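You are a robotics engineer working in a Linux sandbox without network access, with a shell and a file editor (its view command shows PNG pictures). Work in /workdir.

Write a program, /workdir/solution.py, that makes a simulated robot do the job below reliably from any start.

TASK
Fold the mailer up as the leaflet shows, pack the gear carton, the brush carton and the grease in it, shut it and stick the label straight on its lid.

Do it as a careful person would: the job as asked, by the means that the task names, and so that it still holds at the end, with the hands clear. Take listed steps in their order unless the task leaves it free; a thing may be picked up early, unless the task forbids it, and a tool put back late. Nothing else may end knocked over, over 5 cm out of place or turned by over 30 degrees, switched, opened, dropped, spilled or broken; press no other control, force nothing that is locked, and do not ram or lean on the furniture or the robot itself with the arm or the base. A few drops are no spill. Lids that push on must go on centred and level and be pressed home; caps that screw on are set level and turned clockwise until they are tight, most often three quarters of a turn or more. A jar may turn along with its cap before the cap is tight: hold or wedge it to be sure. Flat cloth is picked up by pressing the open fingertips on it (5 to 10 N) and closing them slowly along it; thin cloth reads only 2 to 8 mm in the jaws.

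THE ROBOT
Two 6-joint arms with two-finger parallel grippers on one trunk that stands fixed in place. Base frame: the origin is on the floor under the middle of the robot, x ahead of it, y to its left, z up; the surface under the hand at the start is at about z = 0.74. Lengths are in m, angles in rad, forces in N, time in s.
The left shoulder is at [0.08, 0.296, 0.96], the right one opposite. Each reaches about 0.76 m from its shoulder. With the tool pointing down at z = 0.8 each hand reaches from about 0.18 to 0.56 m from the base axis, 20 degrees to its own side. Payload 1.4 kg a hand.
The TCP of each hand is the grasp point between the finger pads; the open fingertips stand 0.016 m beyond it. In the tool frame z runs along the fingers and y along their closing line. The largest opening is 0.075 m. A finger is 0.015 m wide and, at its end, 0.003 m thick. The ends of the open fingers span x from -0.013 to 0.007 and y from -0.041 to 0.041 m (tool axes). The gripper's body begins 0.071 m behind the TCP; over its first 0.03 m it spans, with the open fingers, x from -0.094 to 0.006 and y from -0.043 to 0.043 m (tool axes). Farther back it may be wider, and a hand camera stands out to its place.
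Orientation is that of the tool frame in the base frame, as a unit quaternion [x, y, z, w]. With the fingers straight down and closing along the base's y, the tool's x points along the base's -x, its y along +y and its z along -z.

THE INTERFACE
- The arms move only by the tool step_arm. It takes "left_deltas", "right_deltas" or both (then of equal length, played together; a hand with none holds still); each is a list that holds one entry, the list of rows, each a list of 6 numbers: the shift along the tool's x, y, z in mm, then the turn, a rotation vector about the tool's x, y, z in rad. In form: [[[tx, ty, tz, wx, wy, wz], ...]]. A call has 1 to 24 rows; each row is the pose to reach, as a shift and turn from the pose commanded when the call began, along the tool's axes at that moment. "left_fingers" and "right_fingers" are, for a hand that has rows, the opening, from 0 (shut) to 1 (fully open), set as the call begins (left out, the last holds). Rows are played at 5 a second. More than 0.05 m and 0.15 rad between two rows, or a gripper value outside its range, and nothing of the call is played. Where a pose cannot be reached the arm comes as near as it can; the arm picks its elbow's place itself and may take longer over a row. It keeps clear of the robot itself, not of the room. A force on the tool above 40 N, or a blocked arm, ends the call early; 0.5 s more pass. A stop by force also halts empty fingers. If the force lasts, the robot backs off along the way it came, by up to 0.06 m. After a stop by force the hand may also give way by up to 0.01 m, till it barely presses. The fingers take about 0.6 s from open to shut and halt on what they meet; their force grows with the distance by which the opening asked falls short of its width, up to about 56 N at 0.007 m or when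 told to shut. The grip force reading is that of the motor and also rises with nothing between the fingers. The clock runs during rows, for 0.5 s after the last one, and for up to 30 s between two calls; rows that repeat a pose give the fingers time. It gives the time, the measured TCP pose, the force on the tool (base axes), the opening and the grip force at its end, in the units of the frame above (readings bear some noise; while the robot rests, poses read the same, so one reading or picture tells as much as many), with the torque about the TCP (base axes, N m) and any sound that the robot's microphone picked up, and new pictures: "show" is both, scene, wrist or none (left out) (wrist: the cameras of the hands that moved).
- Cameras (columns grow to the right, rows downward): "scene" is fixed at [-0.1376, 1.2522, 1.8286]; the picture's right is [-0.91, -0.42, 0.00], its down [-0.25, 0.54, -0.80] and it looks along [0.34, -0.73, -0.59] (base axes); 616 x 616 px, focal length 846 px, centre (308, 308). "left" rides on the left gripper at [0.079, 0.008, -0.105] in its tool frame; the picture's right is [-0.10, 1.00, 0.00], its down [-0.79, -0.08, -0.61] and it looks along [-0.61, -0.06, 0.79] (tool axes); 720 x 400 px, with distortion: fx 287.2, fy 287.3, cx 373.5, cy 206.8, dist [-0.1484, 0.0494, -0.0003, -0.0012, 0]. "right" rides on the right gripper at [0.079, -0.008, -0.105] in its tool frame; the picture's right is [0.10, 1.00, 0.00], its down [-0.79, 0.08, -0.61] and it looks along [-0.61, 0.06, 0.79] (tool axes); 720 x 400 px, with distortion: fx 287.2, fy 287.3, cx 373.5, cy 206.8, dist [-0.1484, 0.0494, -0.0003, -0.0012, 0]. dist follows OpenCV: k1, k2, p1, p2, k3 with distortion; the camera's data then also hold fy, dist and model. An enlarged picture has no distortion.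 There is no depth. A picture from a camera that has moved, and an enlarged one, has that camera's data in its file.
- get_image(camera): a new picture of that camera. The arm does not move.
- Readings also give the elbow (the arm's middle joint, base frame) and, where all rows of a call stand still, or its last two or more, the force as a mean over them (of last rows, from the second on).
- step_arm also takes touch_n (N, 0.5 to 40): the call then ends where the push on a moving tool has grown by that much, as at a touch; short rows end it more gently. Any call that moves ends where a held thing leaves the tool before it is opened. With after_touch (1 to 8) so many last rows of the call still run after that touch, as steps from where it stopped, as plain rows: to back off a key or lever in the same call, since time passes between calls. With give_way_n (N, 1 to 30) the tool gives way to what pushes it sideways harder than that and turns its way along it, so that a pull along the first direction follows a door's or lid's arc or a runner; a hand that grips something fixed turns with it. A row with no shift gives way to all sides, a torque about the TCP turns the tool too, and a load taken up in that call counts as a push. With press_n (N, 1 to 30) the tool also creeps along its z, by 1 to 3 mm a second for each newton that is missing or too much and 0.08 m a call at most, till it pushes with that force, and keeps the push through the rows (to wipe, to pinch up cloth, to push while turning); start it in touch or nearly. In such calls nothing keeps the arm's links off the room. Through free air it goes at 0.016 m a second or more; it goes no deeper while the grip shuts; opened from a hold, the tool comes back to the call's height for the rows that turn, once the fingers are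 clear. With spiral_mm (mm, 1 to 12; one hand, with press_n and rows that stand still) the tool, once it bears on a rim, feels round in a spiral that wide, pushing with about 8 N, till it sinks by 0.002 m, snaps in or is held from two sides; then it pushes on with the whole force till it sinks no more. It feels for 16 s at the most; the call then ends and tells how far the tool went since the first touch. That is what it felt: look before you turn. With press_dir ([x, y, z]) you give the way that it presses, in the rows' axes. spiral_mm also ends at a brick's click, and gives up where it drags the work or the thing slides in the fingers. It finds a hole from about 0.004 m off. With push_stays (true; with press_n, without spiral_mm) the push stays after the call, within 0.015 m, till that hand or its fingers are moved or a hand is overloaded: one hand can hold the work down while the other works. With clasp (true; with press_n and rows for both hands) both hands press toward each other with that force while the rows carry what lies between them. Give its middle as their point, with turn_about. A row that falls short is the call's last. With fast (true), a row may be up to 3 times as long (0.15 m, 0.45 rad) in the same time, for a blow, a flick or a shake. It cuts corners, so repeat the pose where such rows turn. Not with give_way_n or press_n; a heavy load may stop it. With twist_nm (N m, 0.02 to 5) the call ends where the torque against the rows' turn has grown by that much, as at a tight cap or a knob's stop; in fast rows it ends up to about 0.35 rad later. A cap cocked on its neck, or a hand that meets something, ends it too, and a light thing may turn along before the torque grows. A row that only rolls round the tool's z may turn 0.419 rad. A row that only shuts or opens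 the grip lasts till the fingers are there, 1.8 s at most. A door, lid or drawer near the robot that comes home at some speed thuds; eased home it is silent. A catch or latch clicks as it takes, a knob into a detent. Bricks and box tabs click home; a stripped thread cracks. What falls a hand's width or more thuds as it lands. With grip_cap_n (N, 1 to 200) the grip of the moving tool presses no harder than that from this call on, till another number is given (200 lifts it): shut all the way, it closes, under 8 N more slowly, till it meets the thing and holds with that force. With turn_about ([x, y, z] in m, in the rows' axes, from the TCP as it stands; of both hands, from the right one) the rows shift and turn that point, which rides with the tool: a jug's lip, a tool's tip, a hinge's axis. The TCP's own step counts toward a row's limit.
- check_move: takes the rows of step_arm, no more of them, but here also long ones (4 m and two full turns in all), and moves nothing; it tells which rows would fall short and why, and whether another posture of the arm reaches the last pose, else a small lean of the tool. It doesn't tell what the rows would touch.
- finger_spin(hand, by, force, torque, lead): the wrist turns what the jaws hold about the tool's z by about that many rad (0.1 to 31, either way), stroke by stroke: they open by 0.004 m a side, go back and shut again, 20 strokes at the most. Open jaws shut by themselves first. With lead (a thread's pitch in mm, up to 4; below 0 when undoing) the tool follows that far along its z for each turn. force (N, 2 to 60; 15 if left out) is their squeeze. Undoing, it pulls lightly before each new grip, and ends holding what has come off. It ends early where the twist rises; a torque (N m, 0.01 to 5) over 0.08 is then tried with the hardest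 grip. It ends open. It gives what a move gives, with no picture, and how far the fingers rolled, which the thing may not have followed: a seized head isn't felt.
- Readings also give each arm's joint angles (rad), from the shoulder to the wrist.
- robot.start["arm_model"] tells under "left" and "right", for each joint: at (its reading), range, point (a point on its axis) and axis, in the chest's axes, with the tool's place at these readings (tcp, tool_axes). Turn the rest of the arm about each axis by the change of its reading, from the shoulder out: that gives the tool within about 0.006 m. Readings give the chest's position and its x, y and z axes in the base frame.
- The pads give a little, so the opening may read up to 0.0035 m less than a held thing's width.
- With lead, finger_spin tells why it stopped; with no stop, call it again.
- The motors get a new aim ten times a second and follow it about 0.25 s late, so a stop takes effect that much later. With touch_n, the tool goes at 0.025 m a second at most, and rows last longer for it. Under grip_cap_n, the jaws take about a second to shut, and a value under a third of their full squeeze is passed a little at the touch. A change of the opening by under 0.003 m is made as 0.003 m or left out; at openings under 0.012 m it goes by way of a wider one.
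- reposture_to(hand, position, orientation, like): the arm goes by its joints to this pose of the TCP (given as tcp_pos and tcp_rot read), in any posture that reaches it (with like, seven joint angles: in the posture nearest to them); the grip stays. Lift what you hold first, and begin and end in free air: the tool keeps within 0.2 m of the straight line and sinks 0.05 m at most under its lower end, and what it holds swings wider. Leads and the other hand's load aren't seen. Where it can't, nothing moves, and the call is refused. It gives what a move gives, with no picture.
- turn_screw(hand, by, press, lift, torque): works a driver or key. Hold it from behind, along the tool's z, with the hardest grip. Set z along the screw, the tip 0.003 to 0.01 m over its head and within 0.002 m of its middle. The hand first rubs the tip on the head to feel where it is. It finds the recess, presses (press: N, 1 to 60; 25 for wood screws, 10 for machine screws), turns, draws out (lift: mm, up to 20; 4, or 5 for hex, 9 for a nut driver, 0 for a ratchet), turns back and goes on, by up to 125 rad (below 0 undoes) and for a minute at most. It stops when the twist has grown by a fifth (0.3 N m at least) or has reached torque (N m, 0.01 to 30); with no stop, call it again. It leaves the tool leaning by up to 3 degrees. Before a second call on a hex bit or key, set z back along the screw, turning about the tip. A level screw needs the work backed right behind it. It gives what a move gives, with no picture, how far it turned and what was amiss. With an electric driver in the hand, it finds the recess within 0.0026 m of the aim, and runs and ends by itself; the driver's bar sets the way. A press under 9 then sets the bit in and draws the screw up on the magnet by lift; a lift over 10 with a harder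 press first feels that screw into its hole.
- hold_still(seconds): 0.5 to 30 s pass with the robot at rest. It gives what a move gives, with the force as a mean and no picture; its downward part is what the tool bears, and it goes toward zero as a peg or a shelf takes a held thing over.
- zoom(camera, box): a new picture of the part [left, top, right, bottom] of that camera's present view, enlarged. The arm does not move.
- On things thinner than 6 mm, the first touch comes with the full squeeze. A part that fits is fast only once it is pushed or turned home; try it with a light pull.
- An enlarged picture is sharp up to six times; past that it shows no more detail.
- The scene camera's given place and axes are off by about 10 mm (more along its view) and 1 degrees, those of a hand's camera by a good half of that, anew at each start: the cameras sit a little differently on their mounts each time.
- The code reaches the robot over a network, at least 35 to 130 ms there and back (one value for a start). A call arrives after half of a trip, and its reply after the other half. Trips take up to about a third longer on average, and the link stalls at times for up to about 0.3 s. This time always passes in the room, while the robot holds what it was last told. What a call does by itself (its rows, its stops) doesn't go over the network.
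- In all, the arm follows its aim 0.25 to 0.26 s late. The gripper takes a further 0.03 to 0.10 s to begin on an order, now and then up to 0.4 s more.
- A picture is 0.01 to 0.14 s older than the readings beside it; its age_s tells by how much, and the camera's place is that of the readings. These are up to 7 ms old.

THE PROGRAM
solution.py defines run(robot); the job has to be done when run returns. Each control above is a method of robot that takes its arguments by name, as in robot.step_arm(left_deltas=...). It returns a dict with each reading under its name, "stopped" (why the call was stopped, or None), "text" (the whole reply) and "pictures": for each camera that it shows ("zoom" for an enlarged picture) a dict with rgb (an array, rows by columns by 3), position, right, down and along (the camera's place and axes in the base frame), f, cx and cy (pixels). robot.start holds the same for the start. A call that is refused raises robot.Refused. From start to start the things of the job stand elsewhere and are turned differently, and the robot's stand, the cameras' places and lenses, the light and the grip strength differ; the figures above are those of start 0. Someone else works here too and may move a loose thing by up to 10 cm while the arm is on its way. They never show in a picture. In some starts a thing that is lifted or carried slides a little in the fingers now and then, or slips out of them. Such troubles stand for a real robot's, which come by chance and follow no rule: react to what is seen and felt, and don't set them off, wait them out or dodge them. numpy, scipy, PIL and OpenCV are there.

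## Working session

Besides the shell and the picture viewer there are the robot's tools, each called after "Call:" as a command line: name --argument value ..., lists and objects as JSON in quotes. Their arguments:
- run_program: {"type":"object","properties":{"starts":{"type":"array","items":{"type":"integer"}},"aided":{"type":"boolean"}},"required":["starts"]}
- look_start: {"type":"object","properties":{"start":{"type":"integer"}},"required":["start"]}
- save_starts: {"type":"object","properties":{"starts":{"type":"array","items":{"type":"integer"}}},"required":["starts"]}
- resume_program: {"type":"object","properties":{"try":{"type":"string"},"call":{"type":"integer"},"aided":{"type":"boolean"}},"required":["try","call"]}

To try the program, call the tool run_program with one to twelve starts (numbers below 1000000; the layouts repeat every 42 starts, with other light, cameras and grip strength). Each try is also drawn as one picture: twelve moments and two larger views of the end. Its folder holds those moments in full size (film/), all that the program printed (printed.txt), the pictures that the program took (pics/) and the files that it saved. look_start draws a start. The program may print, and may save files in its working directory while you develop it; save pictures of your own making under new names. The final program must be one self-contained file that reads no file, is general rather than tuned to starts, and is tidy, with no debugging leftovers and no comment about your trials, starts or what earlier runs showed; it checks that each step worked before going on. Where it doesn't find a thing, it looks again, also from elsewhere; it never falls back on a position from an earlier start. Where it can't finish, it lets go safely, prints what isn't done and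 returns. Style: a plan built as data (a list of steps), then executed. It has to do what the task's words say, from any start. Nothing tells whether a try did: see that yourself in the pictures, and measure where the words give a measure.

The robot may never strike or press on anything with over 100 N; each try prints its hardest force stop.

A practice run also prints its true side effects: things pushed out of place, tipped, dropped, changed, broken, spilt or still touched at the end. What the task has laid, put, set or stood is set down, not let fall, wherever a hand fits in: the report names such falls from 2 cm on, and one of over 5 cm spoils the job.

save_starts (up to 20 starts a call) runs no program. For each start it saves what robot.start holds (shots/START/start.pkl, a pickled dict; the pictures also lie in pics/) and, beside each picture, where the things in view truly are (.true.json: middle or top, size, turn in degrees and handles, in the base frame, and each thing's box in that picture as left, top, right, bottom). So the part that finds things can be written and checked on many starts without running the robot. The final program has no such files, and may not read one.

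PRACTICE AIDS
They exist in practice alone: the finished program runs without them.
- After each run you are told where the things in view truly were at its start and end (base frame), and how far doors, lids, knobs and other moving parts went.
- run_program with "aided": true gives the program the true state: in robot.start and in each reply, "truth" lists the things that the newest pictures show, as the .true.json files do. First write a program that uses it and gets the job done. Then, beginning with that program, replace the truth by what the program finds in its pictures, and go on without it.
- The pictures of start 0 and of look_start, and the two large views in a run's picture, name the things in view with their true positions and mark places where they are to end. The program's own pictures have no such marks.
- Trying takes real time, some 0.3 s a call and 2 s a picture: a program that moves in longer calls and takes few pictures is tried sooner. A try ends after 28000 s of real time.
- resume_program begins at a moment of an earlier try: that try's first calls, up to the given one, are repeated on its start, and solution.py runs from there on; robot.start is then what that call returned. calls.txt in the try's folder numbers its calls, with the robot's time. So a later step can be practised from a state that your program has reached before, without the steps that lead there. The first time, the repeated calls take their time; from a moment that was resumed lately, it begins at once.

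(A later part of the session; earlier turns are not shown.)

```bash
cd /workdir; cat src/hh_grasp.py src/i_route.py src/j_pilot.py src/k_things.py
```

```text
# ---------------------------------------------------------------- gripping the items and the label

PACKER, LABELLER, PACK_PITCH = "left", "right", 20
Grasp = namedtuple("Grasp", "tip width")
Pinch = namedtuple("Pinch", "cast slope skew")


def item_grasps(size, packing):
    """Grasps in an item's frame. To go into the box, a carton is gripped by its ends."""
    facings = range(0, 360, 30) if size[0] == size[1] else (90, 270) if packing else (0, 90, 180, 270)
    return [Grasp(pose(UP * (5 + pitch / 15) * MM, tool_axes(facing, pitch, facing)), size[0 if facing % 180 == 90 else 1])
            for facing in facings for pitch in ((PACK_PITCH,) if packing else (5, 20, 35, 45))]


def grasp_margins(room, name, grasp, places, boxes, angles):
    """The margins of a grasp for each of these places of the item and each of these poses of the mailer."""
    margins = np.ones((len(places), len(boxes)))
    others = [item.block for other, item in room.items.items() if other != name]
    card = [block for block in card_blocks(angles) if block.top > 0.008]
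    for rise in (0, 70):
        q, leeway = room.postures(PACKER, raised(places @ grasp.tip, rise))
        margins = np.minimum(margins, leeway[:, None])
        alive = margins.max(1) > 0
        if alive.any():
            balls = room.arms[PACKER].linkage.balls(q[alive], hand_balls(min(grasp.width + 0.026, 0.075)))
            local = np.repeat(balls[:, None, 4:], len(boxes), 1)
            local[..., :3] = (local[..., :3] - boxes[:, None, :3, 3]) @ boxes[:, :3, :3]
            to_card = least_gaps(card, local.reshape(-1, *local.shape[2:])).reshape(-1, len(boxes))
            to_room = np.minimum(room.gaps(balls), 2 * least_gaps(others, balls))
            margins[alive] = np.minimum(np.minimum(margins[alive], to_card), to_room[:, None])
    return margins


def packing_margins(room, name, places, boxes, angles):
    return np.max([grasp_margins(room, name, grasp, places, boxes, angles)
                   for grasp in item_grasps(room.items[name].size, True)], 0)


def packing_grasp(room, name):
    """The best grasp that takes an item from where it lies into the box; None if there is none."""
    item = room.items[name]
    rated = [(grasp_margins(room, name, grasp, item.frame[None], room.box[None], room.angles)[0, 0], grasp)
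             for grasp in item_grasps(item.size, True)]
    margin, grasp = max(rated, key=lambda pair: pair[0])
    return grasp if margin > 0.002 else None


def side_place(room, name, box, angles, sweeps):
    """A grasp, and a place to take an item to that is clear of the sweeps (rehearsals with poses of the mailer)
    and from which it can be packed with the mailer at this pose and these angles."""
    item = room.items[name]
    grid = np.mgrid[room.edge + 0.06:0.66:0.025, -0.05:0.6:0.025, 0:np.pi:np.pi / 8].reshape(3, -1).T
    places = pose(-UP * CARD / 2) @ flat_poses(grid[grid[:, 0] > 0.23])
    margins = packing_margins(room, name, places, box[None], angles)[:, 0]
    for other, thing in room.items.items():
        if other != name:
            margins = np.minimum(margins, np.linalg.norm(places[:, :2, 3] - thing.frame[:2, 3], axis=1) - 0.085)
    places, margins = places[margins > 0], margins[margins > 0]
    for rehearsal, boxes in sweeps:
        for local in np.linalg.inv(places) @ boxes[:, None]:
            margins = np.minimum(margins, rehearsal.footprint_margins(Thing(np.eye(4), item.size), local))
    places, margins, best = places[margins > 0], margins[margins > 0], (np.inf, None, None)
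    distances = np.linalg.norm(places[:, :2, 3] - item.frame[:2, 3], axis=1)
    for grasp in item_grasps(item.size, False):
        picking = grasp_margins(room, name, grasp, item.frame[None], room.box[None], room.angles)[0, 0]
        if picking > 0 and len(places):
            putting = grasp_margins(room, name, grasp, places, room.box[None], room.angles)[:, 0]
            costs = penalty(picking) + penalty(np.minimum(margins, putting)) + 0.3 * distances
            best = min(best, (costs.min(), grasp, places[costs.argmin()]), key=lambda way: way[0])
    if best[1] is None:
        raise Failed(f"the {name} can't be gripped where it lies")
    return best[1:]


def label_pinch_for(room):
    """The flattest and straightest pinch with which the hand gets at the label."""
    bare = copy(room)
    bare.feeder = None

    def cost(pinch):
        margin = Rehearsal(pinch.cast.moves(take_label_moves(pinch.slope, pinch.skew))).margins(bare, room.label[None])[0]
        return 2 * penalty(margin) + ((pinch.slope - 40) / 20) ** 2 + (pinch.skew / 40) ** 2 + 0.05 * (pinch.cast.side < 0)

    return min((Pinch(Cast(LABELLER, side), slope, skew) for side in (1, -1) for slope in (40, 50, 60, 70)
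                for skew in (0, -15, -30, -45, 15)), key=cost)


# ---------------------------------------------------------------- where on the bench each phase is done
# The hands reach each fold only with the mailer at certain places, so it is carried about between the phases.

Grip = namedtuple("Grip", "cast hold")
Leg = namedtuple("Leg", "grip boxes rehearsal")
Stop = namedtuple("Stop", "legs grip box rehearsal")
SET_ASIDE_COST = 3.0


def after(angles, moves):
    """The crease angles that these moves leave."""
    for move in moves:
        angles = {**angles, **move.card}
    return angles


def rehearse(grip, steps, angles, support=FLOOR_CORNERS):
    """A rehearsal of taking a hold, doing these steps and letting go."""
    seen = grip.cast.angles(angles)
    moves = grip.hold.take(seen) if grip.hold else []
    for step in steps:
        moves += step.moves(after(seen, moves), grip.hold)
    moves += grip.hold.leave(after(seen, moves)) if grip.hold else []
    return Rehearsal(grip.cast.moves(moves), angles, support)


class Router:
    """Finds the cheapest way through the phases on a grid of places round the box's present one."""
    STRIDE = np.array([0.02, 0.02, 7.5 * DEG])

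    def __init__(self, room, phases):
        self.room, self.phases, angles = room, phases, room.angles
        here = np.r_[room.box[:2, 3], heading(room.box)]
        low = np.minimum(np.ceil(([0.24, -0.2] - here[:2]) / 0.02), 0).astype(int)
        high = np.maximum(np.floor(([0.58, 0.26] - here[:2]) / 0.02), 0).astype(int)
        cells = np.moveaxis(np.mgrid[low[0]:high[0] + 1, low[1]:high[1] + 1, :48], 0, -1)
        self.boxes, self.start = flat_poses(here + cells * self.STRIDE), (-low[0], -low[1], 0)
        self.layers, self.rehearsals, packed = [], [], set()
        for phase in phases:
            items = {name: item for name, item in room.items.items() if name not in packed}
            ways = {grip: rehearse(grip, phase.steps_left(grip, angles), angles, phase.support) for grip in phase.grips}
            carries = {grip: rehearse(grip, [], angles, FLOOR_CORNERS / 2) for grip in phase.carriers}
            self.rehearsals.append((ways, carries))
            self.layers.append([{grip: self.margins(rehearsal, items, phase.packs, angles) for grip, rehearsal in ways.items()},
                                {grip: self.margins(rehearsal, items, (), angles) for grip, rehearsal in carries.items()}])
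            angles, packed = next(iter(ways.values())).end, packed | set(phase.packs)

    def margins(self, rehearsal, items, packs, angles):
        """Maps of the margin to the room, and to each loose item."""
        boxes = self.boxes.reshape(-1, 4, 4)
        maps = {None: rehearsal.margins(self.room, boxes)}
        alive = maps[None] > 0
        for name, item in items.items():
            maps[name] = np.ones(len(boxes))
            if alive.any():
                maps[name][alive] = rehearsal.footprint_margins(item, boxes[alive])
                if name in packs:
                    picking = packing_margins(self.room, name, item.frame[None], boxes[alive], angles)[0]
                    maps[name][alive] = np.minimum(maps[name][alive], picking)
        return {name: values.reshape(self.boxes.shape[:3]) for name, values in maps.items()}

    @staticmethod
    def spread(value, toll):
        """From each cell, the least cost of carrying the box on to any cell and paying the value there."""
        cost = np.where(np.isfinite(toll), value + toll, np.inf)
        while True:
            less = np.minimum(cost, minimum_filter(cost, 3, mode=("nearest", "nearest", "wrap")) + toll)
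            if (less == cost).all():
                return cost
            cost = less

    def descend(self, cost, final, cell):
        cells = [cell]
        while cost[cells[-1]] < final[cells[-1]]:
            near = cells[-1] + np.mgrid[-1:2, -1:2, -1:2].reshape(3, -1).T
            near[:, 2] %= cost.shape[2]
            near = near[((near >= 0) & (near < cost.shape)).all(1)]
            cells.append(tuple(near[cost[tuple(near.T)].argmin()]))
        return cells

    def solve(self, aside):
        """Cost and stops of the best way, with these items out of it."""
        def cost_of(maps):
            return penalty(np.min([values for name, values in maps.items() if name not in aside], 0))

        value, trail = np.zeros(self.boxes.shape[:3]), []
        for phase, (ways, carries) in reversed(list(zip(self.phases, self.layers))):
            doing = {grip: 4 * cost_of(maps) for grip, maps in ways.items()}
            values, rounds = [value + np.min(list(doing.values()), 0)], []
            tolls = {grip: 0.02 + 0.3 * cost_of(maps) for grip, maps in carries.items()}
            for _ in range(phase.regrips if tolls else 0):
                costs = {grip: self.spread(values[-1], toll) for grip, toll in tolls.items()}
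                totals = {grip: cost + 3 * tolls[grip] + (0.2 if grip in ways else grip.hold.effort) for grip, cost in costs.items()}
                rounds.append((costs, totals))
                values.append(np.min([values[-1], *totals.values()], 0))
            trail.append((doing, values, rounds, tolls))
            value = values[-1]
        cell, stops = self.start, []
        if not np.isfinite(value[cell]):
            return np.inf, None
        for (doing, values, rounds, tolls), (ways, carries) in zip(reversed(trail), self.rehearsals):
            legs = []
            for before, (costs, totals) in reversed(list(zip(values, rounds))):
                grip = min(totals, key=lambda grip: totals[grip][cell])
                if totals[grip][cell] < before[cell]:
                    cells = self.descend(costs[grip], before + tolls[grip], cell)
                    legs.append(Leg(grip, np.array([self.boxes[cell] for cell in cells]), carries[grip]))
                    cell = cells[-1]
            grip = min(doing, key=lambda grip: doing[grip][cell])
            stops.append(Stop(legs, grip, self.boxes[cell], ways[grip]))
        return value[self.start], stops

    def best(self):
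        """The stops, None if there is no way, and the items that have to be set aside for them."""
        names = tuple(self.room.items)
        least, stops = self.solve(names)
        best = (least + SET_ASIDE_COST * len(names), stops, names)
        for count in range(len(names)):
            for aside in combinations(names, count):
                if least + SET_ASIDE_COST * count < best[0] - 0.5:
                    cost, stops = self.solve(aside)
                    best = min(best, (cost + SET_ASIDE_COST * count, stops, aside), key=lambda way: way[0])
        return best[1:]


# ---------------------------------------------------------------- through free air

ROOMY = 0.035
JOINT_WEIGHTS = np.array([1.0, 1.0, 0.8, 0.6, 0.6, 0.5])
NO_LOAD = np.zeros((0, 4))
ITEM_LOAD = np.array([(x, y, -5, 14) for x in (-12, 12) for y in (-16, 16)]) * MM
LABEL_LOAD = np.array([(x, 0, z, 14) for x in (-16, 16) for z in (10, 35, 58)]) * MM


def in_wrist_view(cameras, points):
    """For each pose of a hand's camera, which points it sees past its own fingers."""
    local = (points - cameras[:, None, :3, 3]) @ cameras[:, :3, :3]
    x, y = np.moveaxis(local[..., :2] / np.maximum(local[..., 2:], 1e-3), -1, 0)
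    return (np.abs(x) < 1.25) & (y > -0.68) & (y < 0.55) & (np.abs(x) > 0.6 * y + 0.03)


class Pilot:
    """Takes the hands from place to place, clear of the room and of each other."""

    def __init__(self, rig, room, scene_eye):
        self.rig, self.room, self.scene_eye = rig, room, scene_eye
        self.loads, self.ceiling = {name: NO_LOAD for name in HANDS}, BENCH
        self.random = np.random.default_rng(0)

    def bulk(self, name, q=None, width=0.0):
        arm = self.rig.arms[name]
        q, width = (arm.posture[None], arm.width) if q is None else (q, width)
        return arm.linkage.balls(q, np.vstack([hand_balls(width), self.loads[name]]), whole=True)

    def gaps(self, name, q, width=0.0):
        """The least gap to anything in each of these postures."""
        balls = self.bulk(name, q, width)
        lower, upper = balls[:, :-len(UPPER_ARM)], balls[:, -len(UPPER_ARM):]
        return np.min([least_gaps(self.room.blocks + self.room.loose_blocks, lower[:, 2:]),
                       (lower[..., 2] - lower[..., 3]).min(1) - self.ceiling,
                       ball_gaps(lower[:, 3:], self.bulk(other_hand(name))), ball_gaps(lower[:, ARM_BALLS:], upper)], 0)

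    @staticmethod
    def along(corners, count):
        """Postures at even steps along each of these broken lines."""
        shares = np.linspace(0, corners.shape[1] - 1, count)
        k = np.minimum(shares.astype(int), corners.shape[1] - 2)
        return corners[:, k] + (shares - k)[:, None] * (corners[:, k + 1] - corners[:, k])

    def way(self, name, first, last, width):
        """Corners of a clear and short way between two postures."""
        arm = self.rig.arms[name]
        ends = self.gaps(name, np.array([first, last]), width)
        low = np.minimum(arm.linkage.low + arm.errors[:6] + 0.15, np.minimum(first, last))
        high = np.maximum(arm.linkage.high + arm.errors[:6] - 0.15, np.maximum(first, last))

        def rate(ways):
            q = self.along(ways, 37)
            gaps = self.gaps(name, q.reshape(-1, 6), width).reshape(len(ways), -1)
            steps = np.linalg.norm(np.diff(q, axis=1) * JOINT_WEIGHTS, axis=2)
            gone = np.c_[np.zeros(len(ways)), steps.cumsum(1)]
            wanted = np.minimum(ROOMY, np.minimum(ends[0] + 0.12 * gone, ends[1] + 0.12 * (gone[:, -1:] - gone)))
            short = np.maximum(wanted - gaps, 0)[:, 1:] / 0.008
            safe = (gaps > np.minimum(0.003, ends.min() - 0.003)).all(1)
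            return gone[:, -1] + (short ** 2 * steps).sum(1) + 5 * ~safe, short.max(1), safe

        ways = np.linspace(first, last, 4)[None]
        for attempt in range(16):
            costs, short, safe = rate(ways)
            k = costs.argmin()
            if safe[k] and (short[k] < (0.6 if attempt < 2 else 1.2) or attempt > 4):
                return ways[k]
            ways = np.repeat(ways[k][None], 48, 0)
            spread = self.random.choice([0.05, 0.12, 0.25, 0.5], (47, 1, 1)) / JOINT_WEIGHTS
            ways[1:, 1:3] += spread * (self.random.normal(size=(47, 1, 6)) + self.random.normal(size=(47, 2, 6))) / 2
            if attempt == 0:
                for row, rise in enumerate((40, 80, 130, 180), 1):
                    ways[row, 1:3] = arm.linkage.joints(raised(arm.linkage.tips(np.array([first, last])), rise))
            ways = np.where(np.isnan(ways), ways[0], ways).clip(low, high)
        raise Failed(f"the {name} hand finds no free way")

    def path(self, name, goal, width):
        """Fingertip poses, a row apart, that lead to the goal."""
        arm = self.rig.arms[name]
        last = arm.linkage.joints(goal[None])[0]
        if not np.isfinite(last).all():
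            raise Failed(f"the {name} hand can't reach {np.round(goal[:3, 3], 3)}")
        first = arm.linkage.joints(arm.aim[None])[0]
        first = first if np.abs(first - arm.posture).max() < 0.3 else arm.posture
        if np.abs(last - first).max() < 0.12:
            return [goal]
        q = self.along(self.way(name, first, last, width)[None], 151)[0]
        tips = arm.linkage.tips(q)
        steps = np.array([twist(inverse(a) @ b) for a, b in zip(tips, tips[1:])])
        rows = np.max([np.linalg.norm(steps[:, :3], axis=1) / 0.034, np.linalg.norm(steps[:, 3:], axis=1) / 0.098,
                       np.abs(np.diff(q, axis=0)).max(1) / 0.14], 0).cumsum()
        marks = np.linspace(0, rows[-1], int(np.ceil(rows[-1])) + 1)[1:-1]
        return [tips[k] for k in np.searchsorted(rows, marks) + 1] + [goal]

    def fly(self, name, goal, width=None, rest=1):
        arm = self.rig.arms[name]
        carrying = len(self.loads[name]) > 0
        fingers = {} if carrying or width is None else {name: width}
        self.rig.move({name: self.path(name, goal, max(arm.width, width or 0.0))}, 0.04, fingers, rest, carrying)

    def hiding(self, name, q, points):
        """The share of these points that the arm hides from the scene camera in each posture."""
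        return balls_hide(self.bulk(name, q), np.tile(self.scene_eye, (len(q), 1)), points).mean(1)

    def effort(self, name, q):
        return np.linalg.norm((q - self.rig.arms[name].posture) * JOINT_WEIGHTS, axis=1)

    def distance_to_box(self, name):
        return np.linalg.norm((self.rig.arms[name].tip - self.room.box)[:3, 3])

    def usable(self, name, tips, gap, most):
        """Some of these poses that the hand can take with this gap to everything, and their postures."""
        q, margin = self.room.postures(name, tips)
        keep = np.flatnonzero(margin > 0.012)[:4 * most]
        keep = keep[self.gaps(name, q[keep]) > gap][:most] if len(keep) else keep
        return tips[keep], q[keep]

    def outlooks(self, name, target, nearest, farthest, most=150):
        """Poses from which the hand's camera looks at a place from all round."""
        count = 3000
        azimuth, roll = self.random.uniform(-np.pi, np.pi, (2, count))
        slant = np.arccos(self.random.uniform(0.55, 1, count))
        axes = turns(2, azimuth) @ turns(1, np.pi - slant) @ turns(2, roll)
        cameras = np.tile(np.eye(4), (count, 1, 1))
        cameras[:, :3, 3] = target - axes[:, :, 2] * self.random.uniform(nearest, farthest, (count, 1))
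        cameras[:, :3, :3] = axes @ turns(0, -self.random.uniform(0.2, 0.4, count))
        arm = self.rig.arms[name]
        return self.usable(name, np.concatenate([arm.aim[None], cameras @ inverse(arm.camera)]), 0.028, most)

    def vantage(self, name, points, nearest, farthest):
        """The pose from which the hand's camera sees these points best, while the scene camera sees them too."""
        tips, q = self.outlooks(name, points.mean(0), nearest, farthest)
        if not len(tips):
            raise Failed(f"the {name} hand finds no place to look from")
        cameras = tips @ self.rig.arms[name].camera
        eyes = cameras[:, :3, 3]
        seen = in_wrist_view(cameras, points) & ~balls_hide(self.bulk(other_hand(name)), eyes, points)
        if self.room.box is not None:
            frames = {panel: self.room.box @ frame for panel, frame in panel_frames(self.room.angles).items()}
            seen &= ~np.array([card_hides(frames, eye, points, 2 * MM) for eye in eyes])
        worth = seen.mean(1) - 0.35 * self.hiding(name, q, points) - 0.07 * self.effort(name, q) \
            - 0.6 * np.linalg.norm(eyes - points.mean(0), axis=1)
        return tips[worth.argmax()]

    def berth(self, name):
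        """A pose out at the arm's own side that leaves the scene camera its view of the bench."""
        side = self.rig.arms[name].side
        tips = np.array([pose([0.06 + reach * np.cos(swing * DEG), side * (0.3 + reach * np.sin(swing * DEG)), height],
                              tool_axes(side * swing, lean, side * swing))
                         for swing in (55, 70, 85) for reach in (0.22, 0.3, 0.38) for height in (0.9, 0.96) for lean in (0, 25)])
        tips, q = self.usable(name, tips, 0.03, len(tips))
        bench = np.array([(x, y, BENCH + 0.04) for x in np.linspace(0.26, 0.6, 8) for y in np.linspace(-0.35, 0.4, 16)])
        return tips[(self.hiding(name, q, bench) + 0.02 * np.abs(q[:, 0] - LEVEL[0])).argmin()]


# ---------------------------------------------------------------- finding the things on the bench

def _cuboid(x, y, z):
    return np.array([(i * x / 2, j * y / 2, k * z) for i in (1, -1) for j in (1, -1) for k in (0, 1)]) * MM


def _disc(diameter, z):
    return np.array([(np.cos(a) * diameter / 2, np.sin(a) * diameter / 2, z) for a in np.arange(32) * np.pi / 16]) * MM


def orange(rgb):
    return (rgb[..., 0] - rgb[..., 1]) / (rgb[..., 0] + rgb[..., 1] + 20)


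def blue(rgb):
    return (rgb[..., 2] - rgb[..., 1]) / (rgb[..., 2] + rgb[..., 1] + 20)


def white(rgb):
    return rgb.min(-1) / 255


def vivid_green(rgb):
    return (rgb[..., 1] - rgb[..., ::2].max(-1)) / (rgb[..., 1] + 20)


# shape: the points, from the middle of the thing's foot, whose outline shows in the tint once 3.5 mm are pared off.
Kind = namedtuple("Kind", "size shape tint levels ring")
PARING, GREYS = 3.5 * MM, (0.26, 0.34, 0.43, 0.53, 0.64, 0.76)
KINDS = {
    "gear carton": Kind((0.056, 0.040, 0.020), _cuboid(49, 33, 20), orange, (0.03, 0.1, 0.17, 0.22), None),
    "brush carton": Kind((0.050, 0.034, 0.018), _cuboid(43, 27, 18), blue, (-0.02, 0.02, 0.06, 0.11), None),
    "grease": Kind((0.042, 0.042, 0.020), _disc(28, 20), white, GREYS, np.vstack([_disc(39.5, 20), _disc(42, 18)])),
    "label": Kind((0.056, 0.080, 0.0752), _cuboid(49, 73, 0) + UP * 0.0752, white, GREYS, None),
}
ITEMS = ("gear carton", "brush carton", "grease")
YAWS = np.arange(0, 180, 0.5) * DEG
COMPASS = np.array([np.cos(np.arange(48) * np.pi / 24), np.sin(np.arange(48) * np.pi / 24)])


def match_outline(outline, eye, shape, ground):
    """The pose at which a shape shows this outline on the plane of its top, and the misfit."""
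    middle = np.r_[(outline.min(0) + outline.max(0)) / 2, ground]
    rays = shape @ turns(2, -YAWS) + middle - eye
    shown = (eye + rays * (ground + shape[:, 2].max() - eye[2]) / rays[..., 2:])[..., :2]
    misfit = (outline @ COMPASS).max(0) - (shown @ COMPASS).max(1)
    shift = misfit @ COMPASS.T * 2 / COMPASS.shape[1]
    rest = misfit - shift @ COMPASS
    rest = np.sqrt(rest.var(1) + (0.4 * rest.mean(1)) ** 2)
    k = rest.argmin()
    return flat_pose(*middle[:2] + shift[k], YAWS[k], ground), rest[k]


def spot(view, kind, low, high, ground=BENCH):
    """The pose of the best match of a thing between two corners of the bench, or None."""
    eye, best = view.frame[:3, 3], (None, 1.0)
    low, high = np.array(low) - 0.05, np.array(high) + 0.05
    cell = max(0.5 * MM, np.sqrt(np.prod(high - low)) / 800)
    rgb, seen = top_view(view, view.frame, ground + kind.size[2], low, ((high - low) / cell).astype(int)[::-1], cell)
    tint, area = kind.tint(rgb), np.prod(np.ptp(kind.shape[:, :2], axis=0)) / cell ** 2
    for level in kind.levels:
        mask = ((tint > level) & seen).astype(np.uint8)
        cv2.drawContours(mask, cv2.findContours(mask, cv2.RETR_EXTERNAL, cv2.CHAIN_APPROX_SIMPLE)[0], -1, 1, -1)
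        core = cv2.distanceTransform(mask, cv2.DIST_L2, cv2.DIST_MASK_PRECISE) > PARING / cell
        for contour in cv2.findContours(core.astype(np.uint8), cv2.RETR_EXTERNAL, cv2.CHAIN_APPROX_SIMPLE)[0]:
            hull = cv2.convexHull(contour)
            if not (0.45 * area < cv2.contourArea(hull) < min(3 * area, 1.25 * cv2.contourArea(contour))):
                continue
            place, misfit = match_outline(low + hull[:, 0] * cell, eye, kind.shape, ground)
            if kind.ring is not None:
                ring = view.colours(view.project(apply(place, kind.ring))[None])
                misfit += np.percentile(vivid_green(ring), 80) < 0.26
            if misfit < min(best[1], 0.9 * MM + 0.5 * np.linalg.norm(eye - place[:3, 3]) / view.f[0]):
                best = place, misfit
    return best[0]


def bench_limits(views):
    """The x of the bench's front edge, and the leaflet that stands at its back; None for what doesn't show."""
    cell, origin, shape = 0.003, np.array([0.08, -0.6]), (400, 280)
    bench, paper, trim = np.zeros((3,) + shape, bool)
    for view in views:
        rgb, seen = top_view(view, view.frame, BENCH, origin, shape, cell)
        green = is_bench(rgb) & (vivid_green(rgb) < 0.27) & (rgb[..., 0] < 0.85 * rgb[..., 1]) & seen
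        pale = (rgb.min(-1) > 0.72 * rgb.max(-1)) & (rgb.max(-1) > 100) & seen & ~green
        bench |= cv2.morphologyEx(green.astype(np.uint8), cv2.MORPH_OPEN, np.ones((5, 5), np.uint8)) > 0
        paper |= pale & ~np.roll(pale, 1, 1) & np.roll(pale, -2, 1) & np.roll(green, 3, 1) & np.roll(green, 6, 1)
        ridge = rgb[..., 0] - np.maximum(np.roll(rgb[..., 0], 2, 1), np.roll(rgb[..., 0], -2, 1) + 8) > 10
        trim |= ridge & ~is_card(rgb) & np.roll(seen, 3, 1) & np.roll(green, -3, 1) & np.roll(green, -6, 1)
    votes = (trim | np.roll(trim, -1, 1)).sum(0)[:120]
    edge = origin[0] + (votes.argmax() + 1) * cell if votes.max() > 35 else None
    points = origin + cell * np.argwhere(paper)[:, ::-1]
    points = points[(points[:, 0] > 0.5) & (np.abs(points[:, 1]) < 0.35)]
    lines = []
    for yaw in np.arange(-20, 20.1, 0.5) * DEG:
        steps = (points @ [np.cos(yaw), np.sin(yaw)] / cell).astype(int)
        votes = np.convolve(np.bincount(steps, minlength=320), [0.7, 1, 0.7], "same")
        lines += [(count, (step + 0.5) * cell, yaw) for step, count in enumerate(votes) if count > 35]
    if not lines:
        return edge, None
    nearest = min(distance for count, distance, _ in lines if count > 0.55 * max(lines)[0])
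    _, distance, yaw = max(line for line in lines if line[1] < nearest + 0.02)
    foot = flat_pose(0, 0, yaw, BENCH) @ pose([distance, 0, 0])
    across = np.arange(-0.5, 0.5, cell)
    cells = ((apply(foot, np.c_[0 * across + 0.012, across, 0 * across])[:, :2] - origin) / cell).astype(int)
    free = across[bench[cells[:, 1].clip(0, shape[0] - 1), cells[:, 0].clip(0, shape[1] - 1)]]
    local = apply(inverse(foot), np.c_[points, np.zeros(len(points))])
    middle = np.median(local[np.abs(local[:, 0]) < 0.005, 1])
    first, last = free[free < middle - 0.05].max(initial=-0.35), free[free > middle + 0.05].min(initial=0.35)
    return edge, Thing(foot @ pose([0.075, (first + last) / 2, 0]), (0.15, last - first + 0.02, 0.3))
```

```bash
cd /workdir; cat src/m_job.py src/n_survey.py src/o_plan.py
```

```text
# ---------------------------------------------------------------- the robot at work

def apart(a, b):
    """How far two poses on the bench differ, a turn counting as its sweep at 0.15 m."""
    return max(np.linalg.norm((a - b)[:2, 3]), 0.15 * abs(wrap(heading(a) - heading(b))))


class Job:
    """What the robot knows of the bench, and its means to look and to act."""

    def __init__(self, robot):
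        self.rig = Rig(robot)
        self.scene_view = View(robot.start["pictures"]["scene"])
        self.survey = Survey(self.rig.arms, self.scene_view.frame)
        self.room = Room(self.rig.arms)
        self.pilot = Pilot(self.rig, self.room, self.scene_view.frame[:3, 3])
        self.berths, self.grip, self.anchor, self.packed = {}, None, None, set()

    # ---- looking

    def camera_pose(self, camera):
        return self.survey.scene if camera == "scene" else self.rig.arms[camera].tip @ self.rig.arms[camera].camera

    def look(self, camera):
        view = self.rig.look(camera)
        view.frame, view.camera = self.camera_pose(camera), camera
        return view

    def zoom(self, points):
        """An enlarged scene picture of these points."""
        side = self.scene_view.rgb.shape[0]
        pixels = np.nan_to_num(self.scene_view.project(points, self.survey.scene))
        half = np.clip(np.ptp(pixels, axis=0).max() / 2 + 12, side / 10, side / 2 - 1)
        middle = np.clip((pixels.min(0) + pixels.max(0)) / 2, half, side - half)
        view = self.rig.zoom("scene", np.r_[middle - half, middle + half])
        view.frame, view.camera = self.survey.scene @ inverse(self.survey.given) @ view.frame, "scene"
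        return view

    def look_at(self, name, points, nearest=0.22, farthest=0.36):
        self.fly(name, self.pilot.vantage(name, points, nearest, farthest), 0.0, rest=2)
        return self.look(name)

    def card_points(self, creases=()):
        """Points on the mailer, more of them on what these creases swing."""
        frames = panel_frames(self.room.angles)
        return np.vstack([apply(self.room.box @ frames[name], CARD_POINTS[name][::24 if name in creases else 90])
                          for name in PANELS])

    def inspect(self, name, creases=()):
        """Measure the mailer, and above all these creases, with a free hand's camera and the others."""
        points = self.card_points(creases)
        views = [self.look_at(name, points), self.zoom(points)]
        self.measure(views + [self.look(holder) for holder in self.holders], creases)

    def notice(self, name, view):
        """Look for an item or the label in a picture, near its last place first."""
        kind, room = KINDS[name], self.room
        last = room.items[name].frame if name in room.items else room.label if name == "label" else None
        place = None if last is None else spot(view, kind, last[:2, 3] - 0.06, last[:2, 3] + 0.06)
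        if place is None:
            place = spot(view, kind, (0.18, -0.6), (0.78, 0.6))
        if place is None:
            return False
        if name == "label":
            place = place @ flat_pose(0, 0, np.pi * (place[0, 1] < 0))
            room.label = place @ pose([0, -LABEL_LENGTH / 2, kind.size[2]])
            room.feeder = Thing(place @ pose([0, 0.0425, 0]), (0.12, 0.118, 0.075))
        else:
            turned = 0.0 if last is None else heading(last) - heading(place)
            turned = turned if kind.ring is not None else np.pi * round(turned / np.pi)
            room.items[name] = Thing(place @ flat_pose(0, 0, turned), kind.size)
        return True

    def find(self, name):
        """Search for an item or the label with a hand's camera, all over the bench if need be."""
        hand = LABELLER if name == "label" else PACKER
        side = self.rig.arms[hand].side
        known = self.room.label if name == "label" else self.room.items[name].frame if name in self.room.items else None
        places = [(x, y * side, BENCH + 0.03) for y in (0.4, 0.15, -0.1) for x in (0.32, 0.56)]
        for place in ([] if known is None else [known[:3, 3]] * 2) + places:
            with suppress(Failed):
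                if self.notice(name, self.look_at(hand, place + _disc(140, 0)[::2], 0.25, 0.42)):
                    return
        raise Failed(f"the {name} is nowhere to be seen")

    # ---- moving

    @property
    def holders(self):
        return [self.grip.cast.hand(role) for role in self.grip.hold.roles] if self.grip else []

    def park(self, name):
        if name not in self.berths:
            self.berths[name] = self.pilot.berth(name)
        if np.abs(self.rig.arms[name].aim - self.berths[name]).max() > 0.05:
            self.pilot.fly(name, self.berths[name], 0.0, rest=0)

    def make_way(self, name, tips):
        """Park the other hand if it is idle and in the way of these poses."""
        other = other_hand(name)
        q = self.rig.arms[name].linkage.joints(np.array(tips))
        if other not in self.holders and (ball_gaps(self.pilot.bulk(name, q, 0.04), self.pilot.bulk(other)) < 0.03).any():
            self.park(other)

    def fly(self, name, goal, width=None, rest=0):
        self.make_way(name, [blend(self.rig.arms[name].aim, goal, 0.5), goal])
        self.pilot.fly(name, goal, width, rest)

    def play(self, moves, frame=None):
        """Play moves given in a frame: the box's unless told otherwise, and for a hand that holds, its anchor."""
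        frame, clicks = self.room.box if frame is None else frame, self.rig.clicks
        frames = {name: self.anchor if name in self.holders else frame for name in HANDS}
        movers = [name for name in HANDS if any(name in move.paths for move in moves)]
        if len(movers) == 1:
            self.make_way(movers[0], [frames[movers[0]] @ tip for move in moves for tip, _ in move.paths[movers[0]]])
        arrived = set(self.holders)
        for move in moves:
            if move.clicks and self.rig.clicks >= clicks + move.clicks:
                continue
            paths = {name: [(frames[name] @ tip, frames[name][:3, :3] @ push) for tip, push in path]
                     for name, path in move.paths.items()}
            for name in [name for name in paths if name not in arrived]:
                arrived.add(name)
                if np.abs(self.rig.arms[name].aim - paths[name][0][0]).max() > 0.05:
                    self.pilot.fly(name, paths[name][0][0], move.fingers.get(name))
            self.rig.move(paths, move.pace, move.fingers, **move.options)
            self.room.angles = {**self.room.angles, **move.card}
            for name, path in paths.items():
                self.verify(name, move, *path[-1])
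            if move.dwell:
                self.rig.wait(move.dwell)

    def verify(self, name, move, tip, push):
        arm = self.rig.arms[name]
        if move.exact:
            self.rig.settle(name, tip, push)
        if move.firm and np.linalg.norm((arm.aim - arm.tip)[:3, 3]) > 0.012:
            raise Failed(f"the {name} hand slid off")
        if move.span and not move.span[0] < arm.width < move.span[1]:
            raise Failed(f"the {name} hand has no proper grip")

    def take(self, grip):
        """Take a hold of the mailer, after a last look from just above."""
        if grip == self.grip:
            return
        self.leave()
        if grip.hold is None:
            return
        holder = grip.cast.hand(HOLDER)
        for _ in range(3):
            seen = self.room.box
            moves = grip.cast.moves(grip.hold.take(grip.cast.angles(self.room.angles)))
            self.fly(holder, seen @ moves[0].paths[holder][0][0], 0.0, rest=2)
            self.measure([self.look(holder), self.zoom(self.card_points())], ())
            if apart(seen, self.room.box) < 0.015:
                break
        self.play(moves)
        self.grip, self.anchor = grip, self.room.box

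    def leave(self):
        if self.grip:
            self.play(self.grip.cast.moves(self.grip.hold.leave(self.grip.cast.angles(self.room.angles))))
            self.grip = None

    def carry(self, leg):
        """Take the mailer along a leg of its route, and correct what it then is off by."""
        cast, hold = leg.grip
        self.take(leg.grip)
        if WORKER not in hold.roles:
            self.park(cast.worker)
        for boxes in (leg.boxes[1:], leg.boxes[-1:]):
            mirror = MIRROR if cast.side < 0 else np.eye(4)
            shifts = [inverse(self.anchor) @ box @ inverse(self.room.box) @ self.anchor for box in boxes]
            self.play(cast.moves([hold.carry([mirror @ shift @ mirror for shift in shifts])]))
            self.anchor, self.room.box = self.anchor @ shifts[-1], boxes[-1]
            self.play(cast.moves(hold.take(self.room.angles)[-1:]))
            if WORKER in hold.roles:
                self.leave()
            self.inspect(cast.worker)
            if self.grip is None or apart(self.room.box, boxes[-1]) < 0.006:
                break

    def pick_up(self, name, choose):
        """Hover over an item till it is seen to lie still, then lift it. Choose gives a grasp and what goes with it."""
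        for _ in range(4):
            planned, (grasp, *rest) = self.room.items[name].frame, choose()
            self.play(Cast(PACKER, 1).moves([hover_move(*grasp)]), planned)
            if not self.notice(name, self.look(PACKER)):
                self.find(name)
            elif apart(planned, self.room.items[name].frame) < 0.02:
                self.play(Cast(PACKER, 1).moves(pick_moves(*grasp)), self.room.items[name].frame)
                self.pilot.loads[PACKER] = ITEM_LOAD
                del self.room.items[name]
                return grasp, *rest
        raise Failed(f"the {name} doesn't lie where it was seen")

    def set_aside(self, name, box, angles, sweeps):
        self.leave()
        grasp, place = self.pick_up(name, partial(side_place, self.room, name, box, angles, sweeps))
        self.play(Cast(PACKER, 1).moves(put_moves(*grasp, 35)), place)
        self.pilot.loads[PACKER], self.room.items[name] = NO_LOAD, Thing(place, KINDS[name].size)

    def let_go(self):
        """Take the load off both hands, open those that grip and lift them clear."""
        for name in sorted(HANDS, key=lambda name: name in self.holders):
            arm = self.rig.arms[name]
            self.pilot.loads[name] = NO_LOAD
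            if self.pilot.gaps(name, arm.posture[None], arm.width)[0] < 0.02:
                width = min(arm.width + 0.018, 0.075) if arm.width > 0.0005 else 0.0
                with suppress(Failed):
                    self.rig.move({name: arm.tip}, fingers={name: width}, grip_cap_n=200, rest=2)
                way = unit(UP - arm.aim[:3, 2])
                for _ in range(3):
                    with suppress(Failed):
                        self.rig.move({name: pose(0.025 * way) @ arm.aim}, 0.013, rest=0)
        self.grip = None


# ---------------------------------------------------------------- getting to know the bench and the arms

def sight_blank(job, view, camera):
    """If a picture shows the flat blank, add it to the survey; returns how far from its known place it seemed."""
    survey = job.survey
    found = lock_on_blank(view, view.frame, survey.blank() if survey.places else None)
    if not found:
        return None
    seen = view.frame @ inverse(found[0])
    if not survey.places:
        survey.new_place(seen)
    off = apart(seen, survey.blank())
    if camera == "scene" and off > 0.005 and any(sighting[0] == "scene" for sighting in survey.sightings):
        survey.new_place(seen)
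    elif camera != "scene" and off > 0.02 and len(survey.sightings) > 3:
        sight_blank(job, job.look("scene"), "scene")
    survey.add(camera, *found)
    survey.solve()
    job.room.box = survey.blank()
    return off


def find_blank(job):
    """Find the flat blank in the first pictures, park the hands and look again."""
    views = {camera: View(picture) for camera, picture in job.rig.robot.start["pictures"].items()}
    for camera in ("scene",) + HANDS:
        sight_blank(job, views[camera], camera)
    job.pilot.ceiling = BENCH + 0.06
    for name in HANDS:
        job.park(name)
    job.rig.wait(0.5)
    sight_blank(job, job.look("scene"), "scene")
    for name in HANDS * 2:
        if job.room.box is None:
            sight_blank(job, job.look_at(name, [0.4, 0, BENCH] + _disc(400, 0), 0.3, 0.42), name)
    if job.room.box is None:
        raise Failed("the mailer is nowhere to be seen")
    sight_blank(job, job.zoom(job.card_points()), "scene")


def note_limits(job, views):
    edge, leaflet = bench_limits(views)
    job.room.edge = edge or TRUNK[0].frame[0, 3] + TRUNK[0].half[0] + 0.02
    job.room.leaflet = leaflet or Thing(job.room.box @ flat_pose(0, 0, -heading(job.room.box)) @ pose([0.38, 0, 0]), (0.15, 0.7, 0.3))


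def calibrate(job, name, pictures=12):
    """Look at the blank from the postures that tell most about an arm's errors; returns the pictures."""
    arm, random, count = job.rig.arms[name], job.pilot.random, 2500
    places = random.uniform([0.24, -0.08, 0.83], [0.52, 0.26, 0.90], (count, 3)) * [1, arm.side, 1]
    radials = np.degrees(np.arctan2(*(places[:, :2] - arm.linkage.foot).T[::-1]))
    stances = random.uniform([-100, 0, -140], [100, 50, 140], (count, 3)) + radials[:, None] * [1, 0, 1]
    tips = np.array([pose(place, tool_axes(*stance)) for place, stance in zip(places, stances)])
    tips = tips[in_wrist_view(tips @ arm.camera, apply(job.room.box, RIM_POINTS[::4])).mean(1) > 0.5]
    tips, postures = job.pilot.usable(name, tips, 0.025, 120)
    slopes = [arm.camera_model(q)[1] / np.array([6e-4] * 3 + [1.5e-3] * 3)[:, None] for q in postures]
    first, views, used = HANDS.index(name) * len(ERROR_MEAN), [], np.zeros(len(tips), bool)
    while len(views) < pictures and used.sum() < min(len(tips), 2 * pictures):
        covariance = job.survey.covariance[first:, first:][:len(ERROR_MEAN), :len(ERROR_MEAN)]
        gains = np.array([np.linalg.slogdet(np.eye(6) + slope @ covariance @ slope.T)[1] for slope in slopes])
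        k = (gains - 0.3 * job.pilot.effort(name, postures) - 99 * used).argmax()
        used[k] = True
        with suppress(Failed):
            job.fly(name, tips[k], 0.0, rest=2)
            view = job.look(name)
            if sight_blank(job, view, name) is not None:
                view.frame = job.camera_pose(name)
                views.append(view)
    job.park(name)
    return views


def get_ready(job):
    """Measure the bench, the arms' errors and the places of all things."""
    find_blank(job)
    note_limits(job, [job.look("scene")])
    views = [view for name in HANDS for view in calibrate(job, name)[-5:]]
    job.rig.wait(0.5)
    views.append(job.look("scene"))
    sight_blank(job, views[-1], "scene")
    note_limits(job, views)
    missing = [name for name in KINDS if not job.notice(name, views[-1])]
    for name in sorted(missing, key=lambda name: name != "label"):
        job.find(name)
    job.pilot.ceiling = BENCH


# ---------------------------------------------------------------- steps
# A step's moves serve the router's rehearsal too. After each try of a step, the pictures tell whether it is done.

class Fold:
    """Moves that leave some creases at least at the given angles. A fold with a peak goes farther at each new try."""

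    def __init__(self, script, goal, peak=None, **fixed):
        self.script, self.goal, self.peak, self.fixed = script, goal, peak, fixed

    def moves(self, angles, hold, attempt=0):
        return self.script(angles, **self.fixed, **({"peak": self.peak + 5 * attempt} if self.peak else {}))

    def reached(self, angles):
        return all(angles[crease] >= least for crease, least in self.goal.items())

    def done(self, job, grip):
        return self.reached(grip.cast.angles(job.room.angles))

    def perform(self, job, grip, attempt):
        moves = grip.cast.moves(self.moves(grip.cast.angles(job.room.angles), grip.hold, attempt))
        if not any(grip.cast.worker in move.paths for move in moves):
            job.park(grip.cast.worker)
        job.play(moves)
        job.inspect(grip.cast.worker, list(after({}, moves)))


class Loosen(Fold):
    def __init__(self, goal):
        super().__init__(loosen_moves, goal)

    def moves(self, angles, hold, attempt=0):
        return self.script(hold)


class Pack:
    """An item goes to its slot in the box."""

    def __init__(self, item, x):
        self.item, self.slot = item, hand_at(x, -4, 9, (90, PACK_PITCH, 0))

    def moves(self, angles, hold):
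        return put_moves(self.slot, KINDS[self.item].size[0], 72)

    def reached(self, angles):
        return False

    def done(self, job, grip):
        return self.item in job.packed

    def perform(self, job, grip, attempt):
        room = job.room

        def choose():
            if not packing_grasp(room, self.item):
                job.set_aside(self.item, room.box, room.angles, [(rehearse(grip, [self], room.angles), room.box[None])])
            return [packing_grasp(room, self.item)]

        if self.item in room.items:
            job.pick_up(self.item, choose)
            job.play(grip.cast.moves(self.moves(room.angles, None)))
            job.pilot.loads[PACKER] = NO_LOAD
        job.check_packed(self.item)


class Stick:
    """The label goes from the feeder onto the lid."""

    def __init__(self, pinch):
        self.pinch, self.stuck = pinch, False
        self.place = LID_TOP @ pose([pinch.cast.side * LABEL_MIDDLE * MM, -LABEL_LENGTH / 2, 0])

    def moves(self, angles, hold):
        return lay_label_moves(self.place, self.pinch.skew) + smooth_label_moves(self.place)

    def reached(self, angles):
        return False

    def done(self, job, grip):
        return self.stuck

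    def perform(self, job, grip, attempt):
        cast, slope, skew = self.pinch
        job.inspect(LABELLER)
        job.park(other_hand(LABELLER))
        job.find("label")
        job.play(cast.moves(take_label_moves(slope, skew)), job.room.label)
        job.pilot.loads[LABELLER] = LABEL_LOAD
        job.study_label()
        job.play(cast.moves(lay_label_moves(self.place, skew)))
        job.pilot.loads[LABELLER] = NO_LOAD
        job.play(cast.moves(smooth_label_moves(self.place)))
        job.inspect(LABELLER, ["lid"])
        self.stuck = True


class Phase:
    """Steps that are done with one grip at one place, and the holds that can carry the mailer there."""

    def __init__(self, title, steps, holds=(None,), sides=(1, -1), workers=HANDS, carriers=(), regrips=1, support=FLOOR_CORNERS):
        self.title, self.steps, self.regrips, self.support = title, steps, regrips, support
        self.grips = [Grip(Cast(worker, side), hold) for worker in workers for side in sides for hold in holds]
        self.carriers = [Grip(cast, hold) for cast in CASTS for hold in carriers]
        self.packs = [step.item for step in steps if isinstance(step, Pack)]

    def steps_left(self, grip, angles):
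        return [step for step in self.steps if not step.reached(grip.cast.angles(angles))] or self.steps[-1:]


def build_plan(pinch):
    """The leaflet's steps. Moves are written for the right side; side -1 mirrors them."""
    ears = [Fold(ear_moves, {f"right {end} ear": 78}, 161, end=end) for end in ("front", "back")]
    raise_side = Fold(raise_side_moves, {"right outer": 32})
    lock_side = Fold(lock_side_moves, {"right outer": 80, "right top": 60, "right inner": 80})
    wing = Fold(wing_moves, {"right wing": 78}, 152)
    wall = [WALL_PINCH]
    return [
        Phase("loosen the creases", [Loosen({"back": 17, "front": 17})], BRIDGES, carriers=BRIDGES, regrips=3,
              support=np.vstack([FLOOR_CORNERS, [(0, -0.1, 0), (0, 0.2, 0)]])),
        Phase("raise the front wall", [Fold(front_moves, {"front": 74}, 148)], [FLOOR_PIN], carriers=BRIDGES),
        Phase("raise the back wall", [Fold(back_moves, {"back": 78}, 150)], [FLAP_PIN], carriers=BRIDGES + wall),
        Phase("turn in the right ears", ears, wall, [1], carriers=wall),
        Phase("turn in the left ears", ears, wall, [-1], carriers=wall),
        Phase("roll and lock the left wall", [raise_side, Fold(square_back_moves, {"back": 84}, 93), lock_side], wall, [-1], carriers=wall),
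        Phase("roll and lock the right wall", [raise_side, lock_side], wall, [1], carriers=wall),
        Phase("pack the three items", [Pack(item, x) for item, x in zip(ITEMS, (-49, -1, 49))], workers=[PACKER], carriers=wall),
        Phase("turn in the lid's right wing", [wing], [TUCK_PINCH], [1], carriers=wall),
        Phase("turn in the lid's left wing", [wing, Fold(bend_tuck_moves, {"tuck": 25}, 74)], [TUCK_PINCH], [-1]),
        Phase("lower the lid", [Fold(lower_lid_moves, {"lid": 32})]),
        Phase("tuck the flap in", [Fold(curl_tuck_moves, {"tuck": 50}, 114), Fold(tuck_in_moves, {"lid": 58, "tuck": 85})], [BACKSTOP]),
        Phase("press the lid home", [Fold(press_lid_moves, {"lid": 87})]),
        Phase("stick the label on", [Stick(pinch)], sides=[pinch.cast.side], workers=[LABELLER], carriers=[CLASP]),
    ]


# ---------------------------------------------------------------- carrying the plan out

class Foreman:
    """Takes the job through the plan's phases, and finds a new route whenever the mailer has left the old one."""

    def __init__(self, job, plan):
        self.job, self.plan, self.stops = job, list(plan), []

    def on_route(self):
        room, stop = self.job.room, self.stops[0]
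        if stop.legs:
            return apart(room.box, stop.legs[0].boxes[0]) < 0.02
        return not self.plan[0].carriers or (apart(room.box, stop.box) < 0.02 and stop.rehearsal.margins(room, room.box[None])[0] > 0)

    def route(self):
        stops, aside = Router(self.job.room, self.plan).best()
        if not stops and not (self.stops and not self.stops[0].legs):
            raise Failed("the hands find no place at which to fold the mailer")
        self.stops = stops or self.stops
        sweeps = [(stop.rehearsal, stop.box[None]) for stop in self.stops]
        sweeps += [(leg.rehearsal, leg.boxes) for stop in self.stops for leg in stop.legs]
        for name in aside if stops else ():
            packing = next(stop for phase, stop in zip(self.plan, self.stops) if phase.packs)
            self.job.set_aside(name, packing.box, packing.rehearsal.start, sweeps)

    def arrive(self):
        for _ in range(3):
            if not self.stops or not self.on_route():
                self.route()
            while self.stops[0].legs and self.on_route():
                self.job.take(self.stops[0].legs[0].grip)
                if self.on_route():
                    self.job.carry(self.stops[0].legs.pop(0))
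            if not self.stops[0].legs and self.on_route():
                return

    def work(self):
        job, grip = self.job, self.stops[0].grip
        for step in self.plan[0].steps:
            for attempt in range(4):
                if step.done(job, grip):
                    break
                if attempt == 3:
                    raise Failed("the card doesn't stay as it should")
                if job.grip != grip:
                    job.take(grip)
                    if grip.hold in (WALL_PINCH, TUCK_PINCH):
                        job.inspect(grip.cast.worker)
                step.perform(job, grip, attempt)

    def carry_out(self):
        setbacks = 0
        while self.plan:
            try:
                if setbacks:
                    self.job.let_go()
                    self.job.inspect(min(HANDS, key=self.job.pilot.distance_to_box), CREASES)
                self.arrive()
                self.work()
            except Failed as trouble:
                setbacks += 1
                print(f"Setback at '{self.plan[0].title}': {trouble}")
                if setbacks > 3:
                    raise
            else:
                setbacks = 0
                del self.plan[0], self.stops[0]


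def run(robot):
    job, foreman = Job(robot), None
    try:
        get_ready(job)
        foreman = Foreman(job, build_plan(label_pinch_for(job.room)))
        foreman.carry_out()
    except (Failed, robot.Refused) as trouble:
        left = ", ".join(phase.title for phase in foreman.plan) if foreman else "the whole job"
        print(f"Stopped because {trouble}. Not done: {left}.")
    with suppress(Failed, robot.Refused):
        job.let_go()
        for name in HANDS:
            job.park(name)
```

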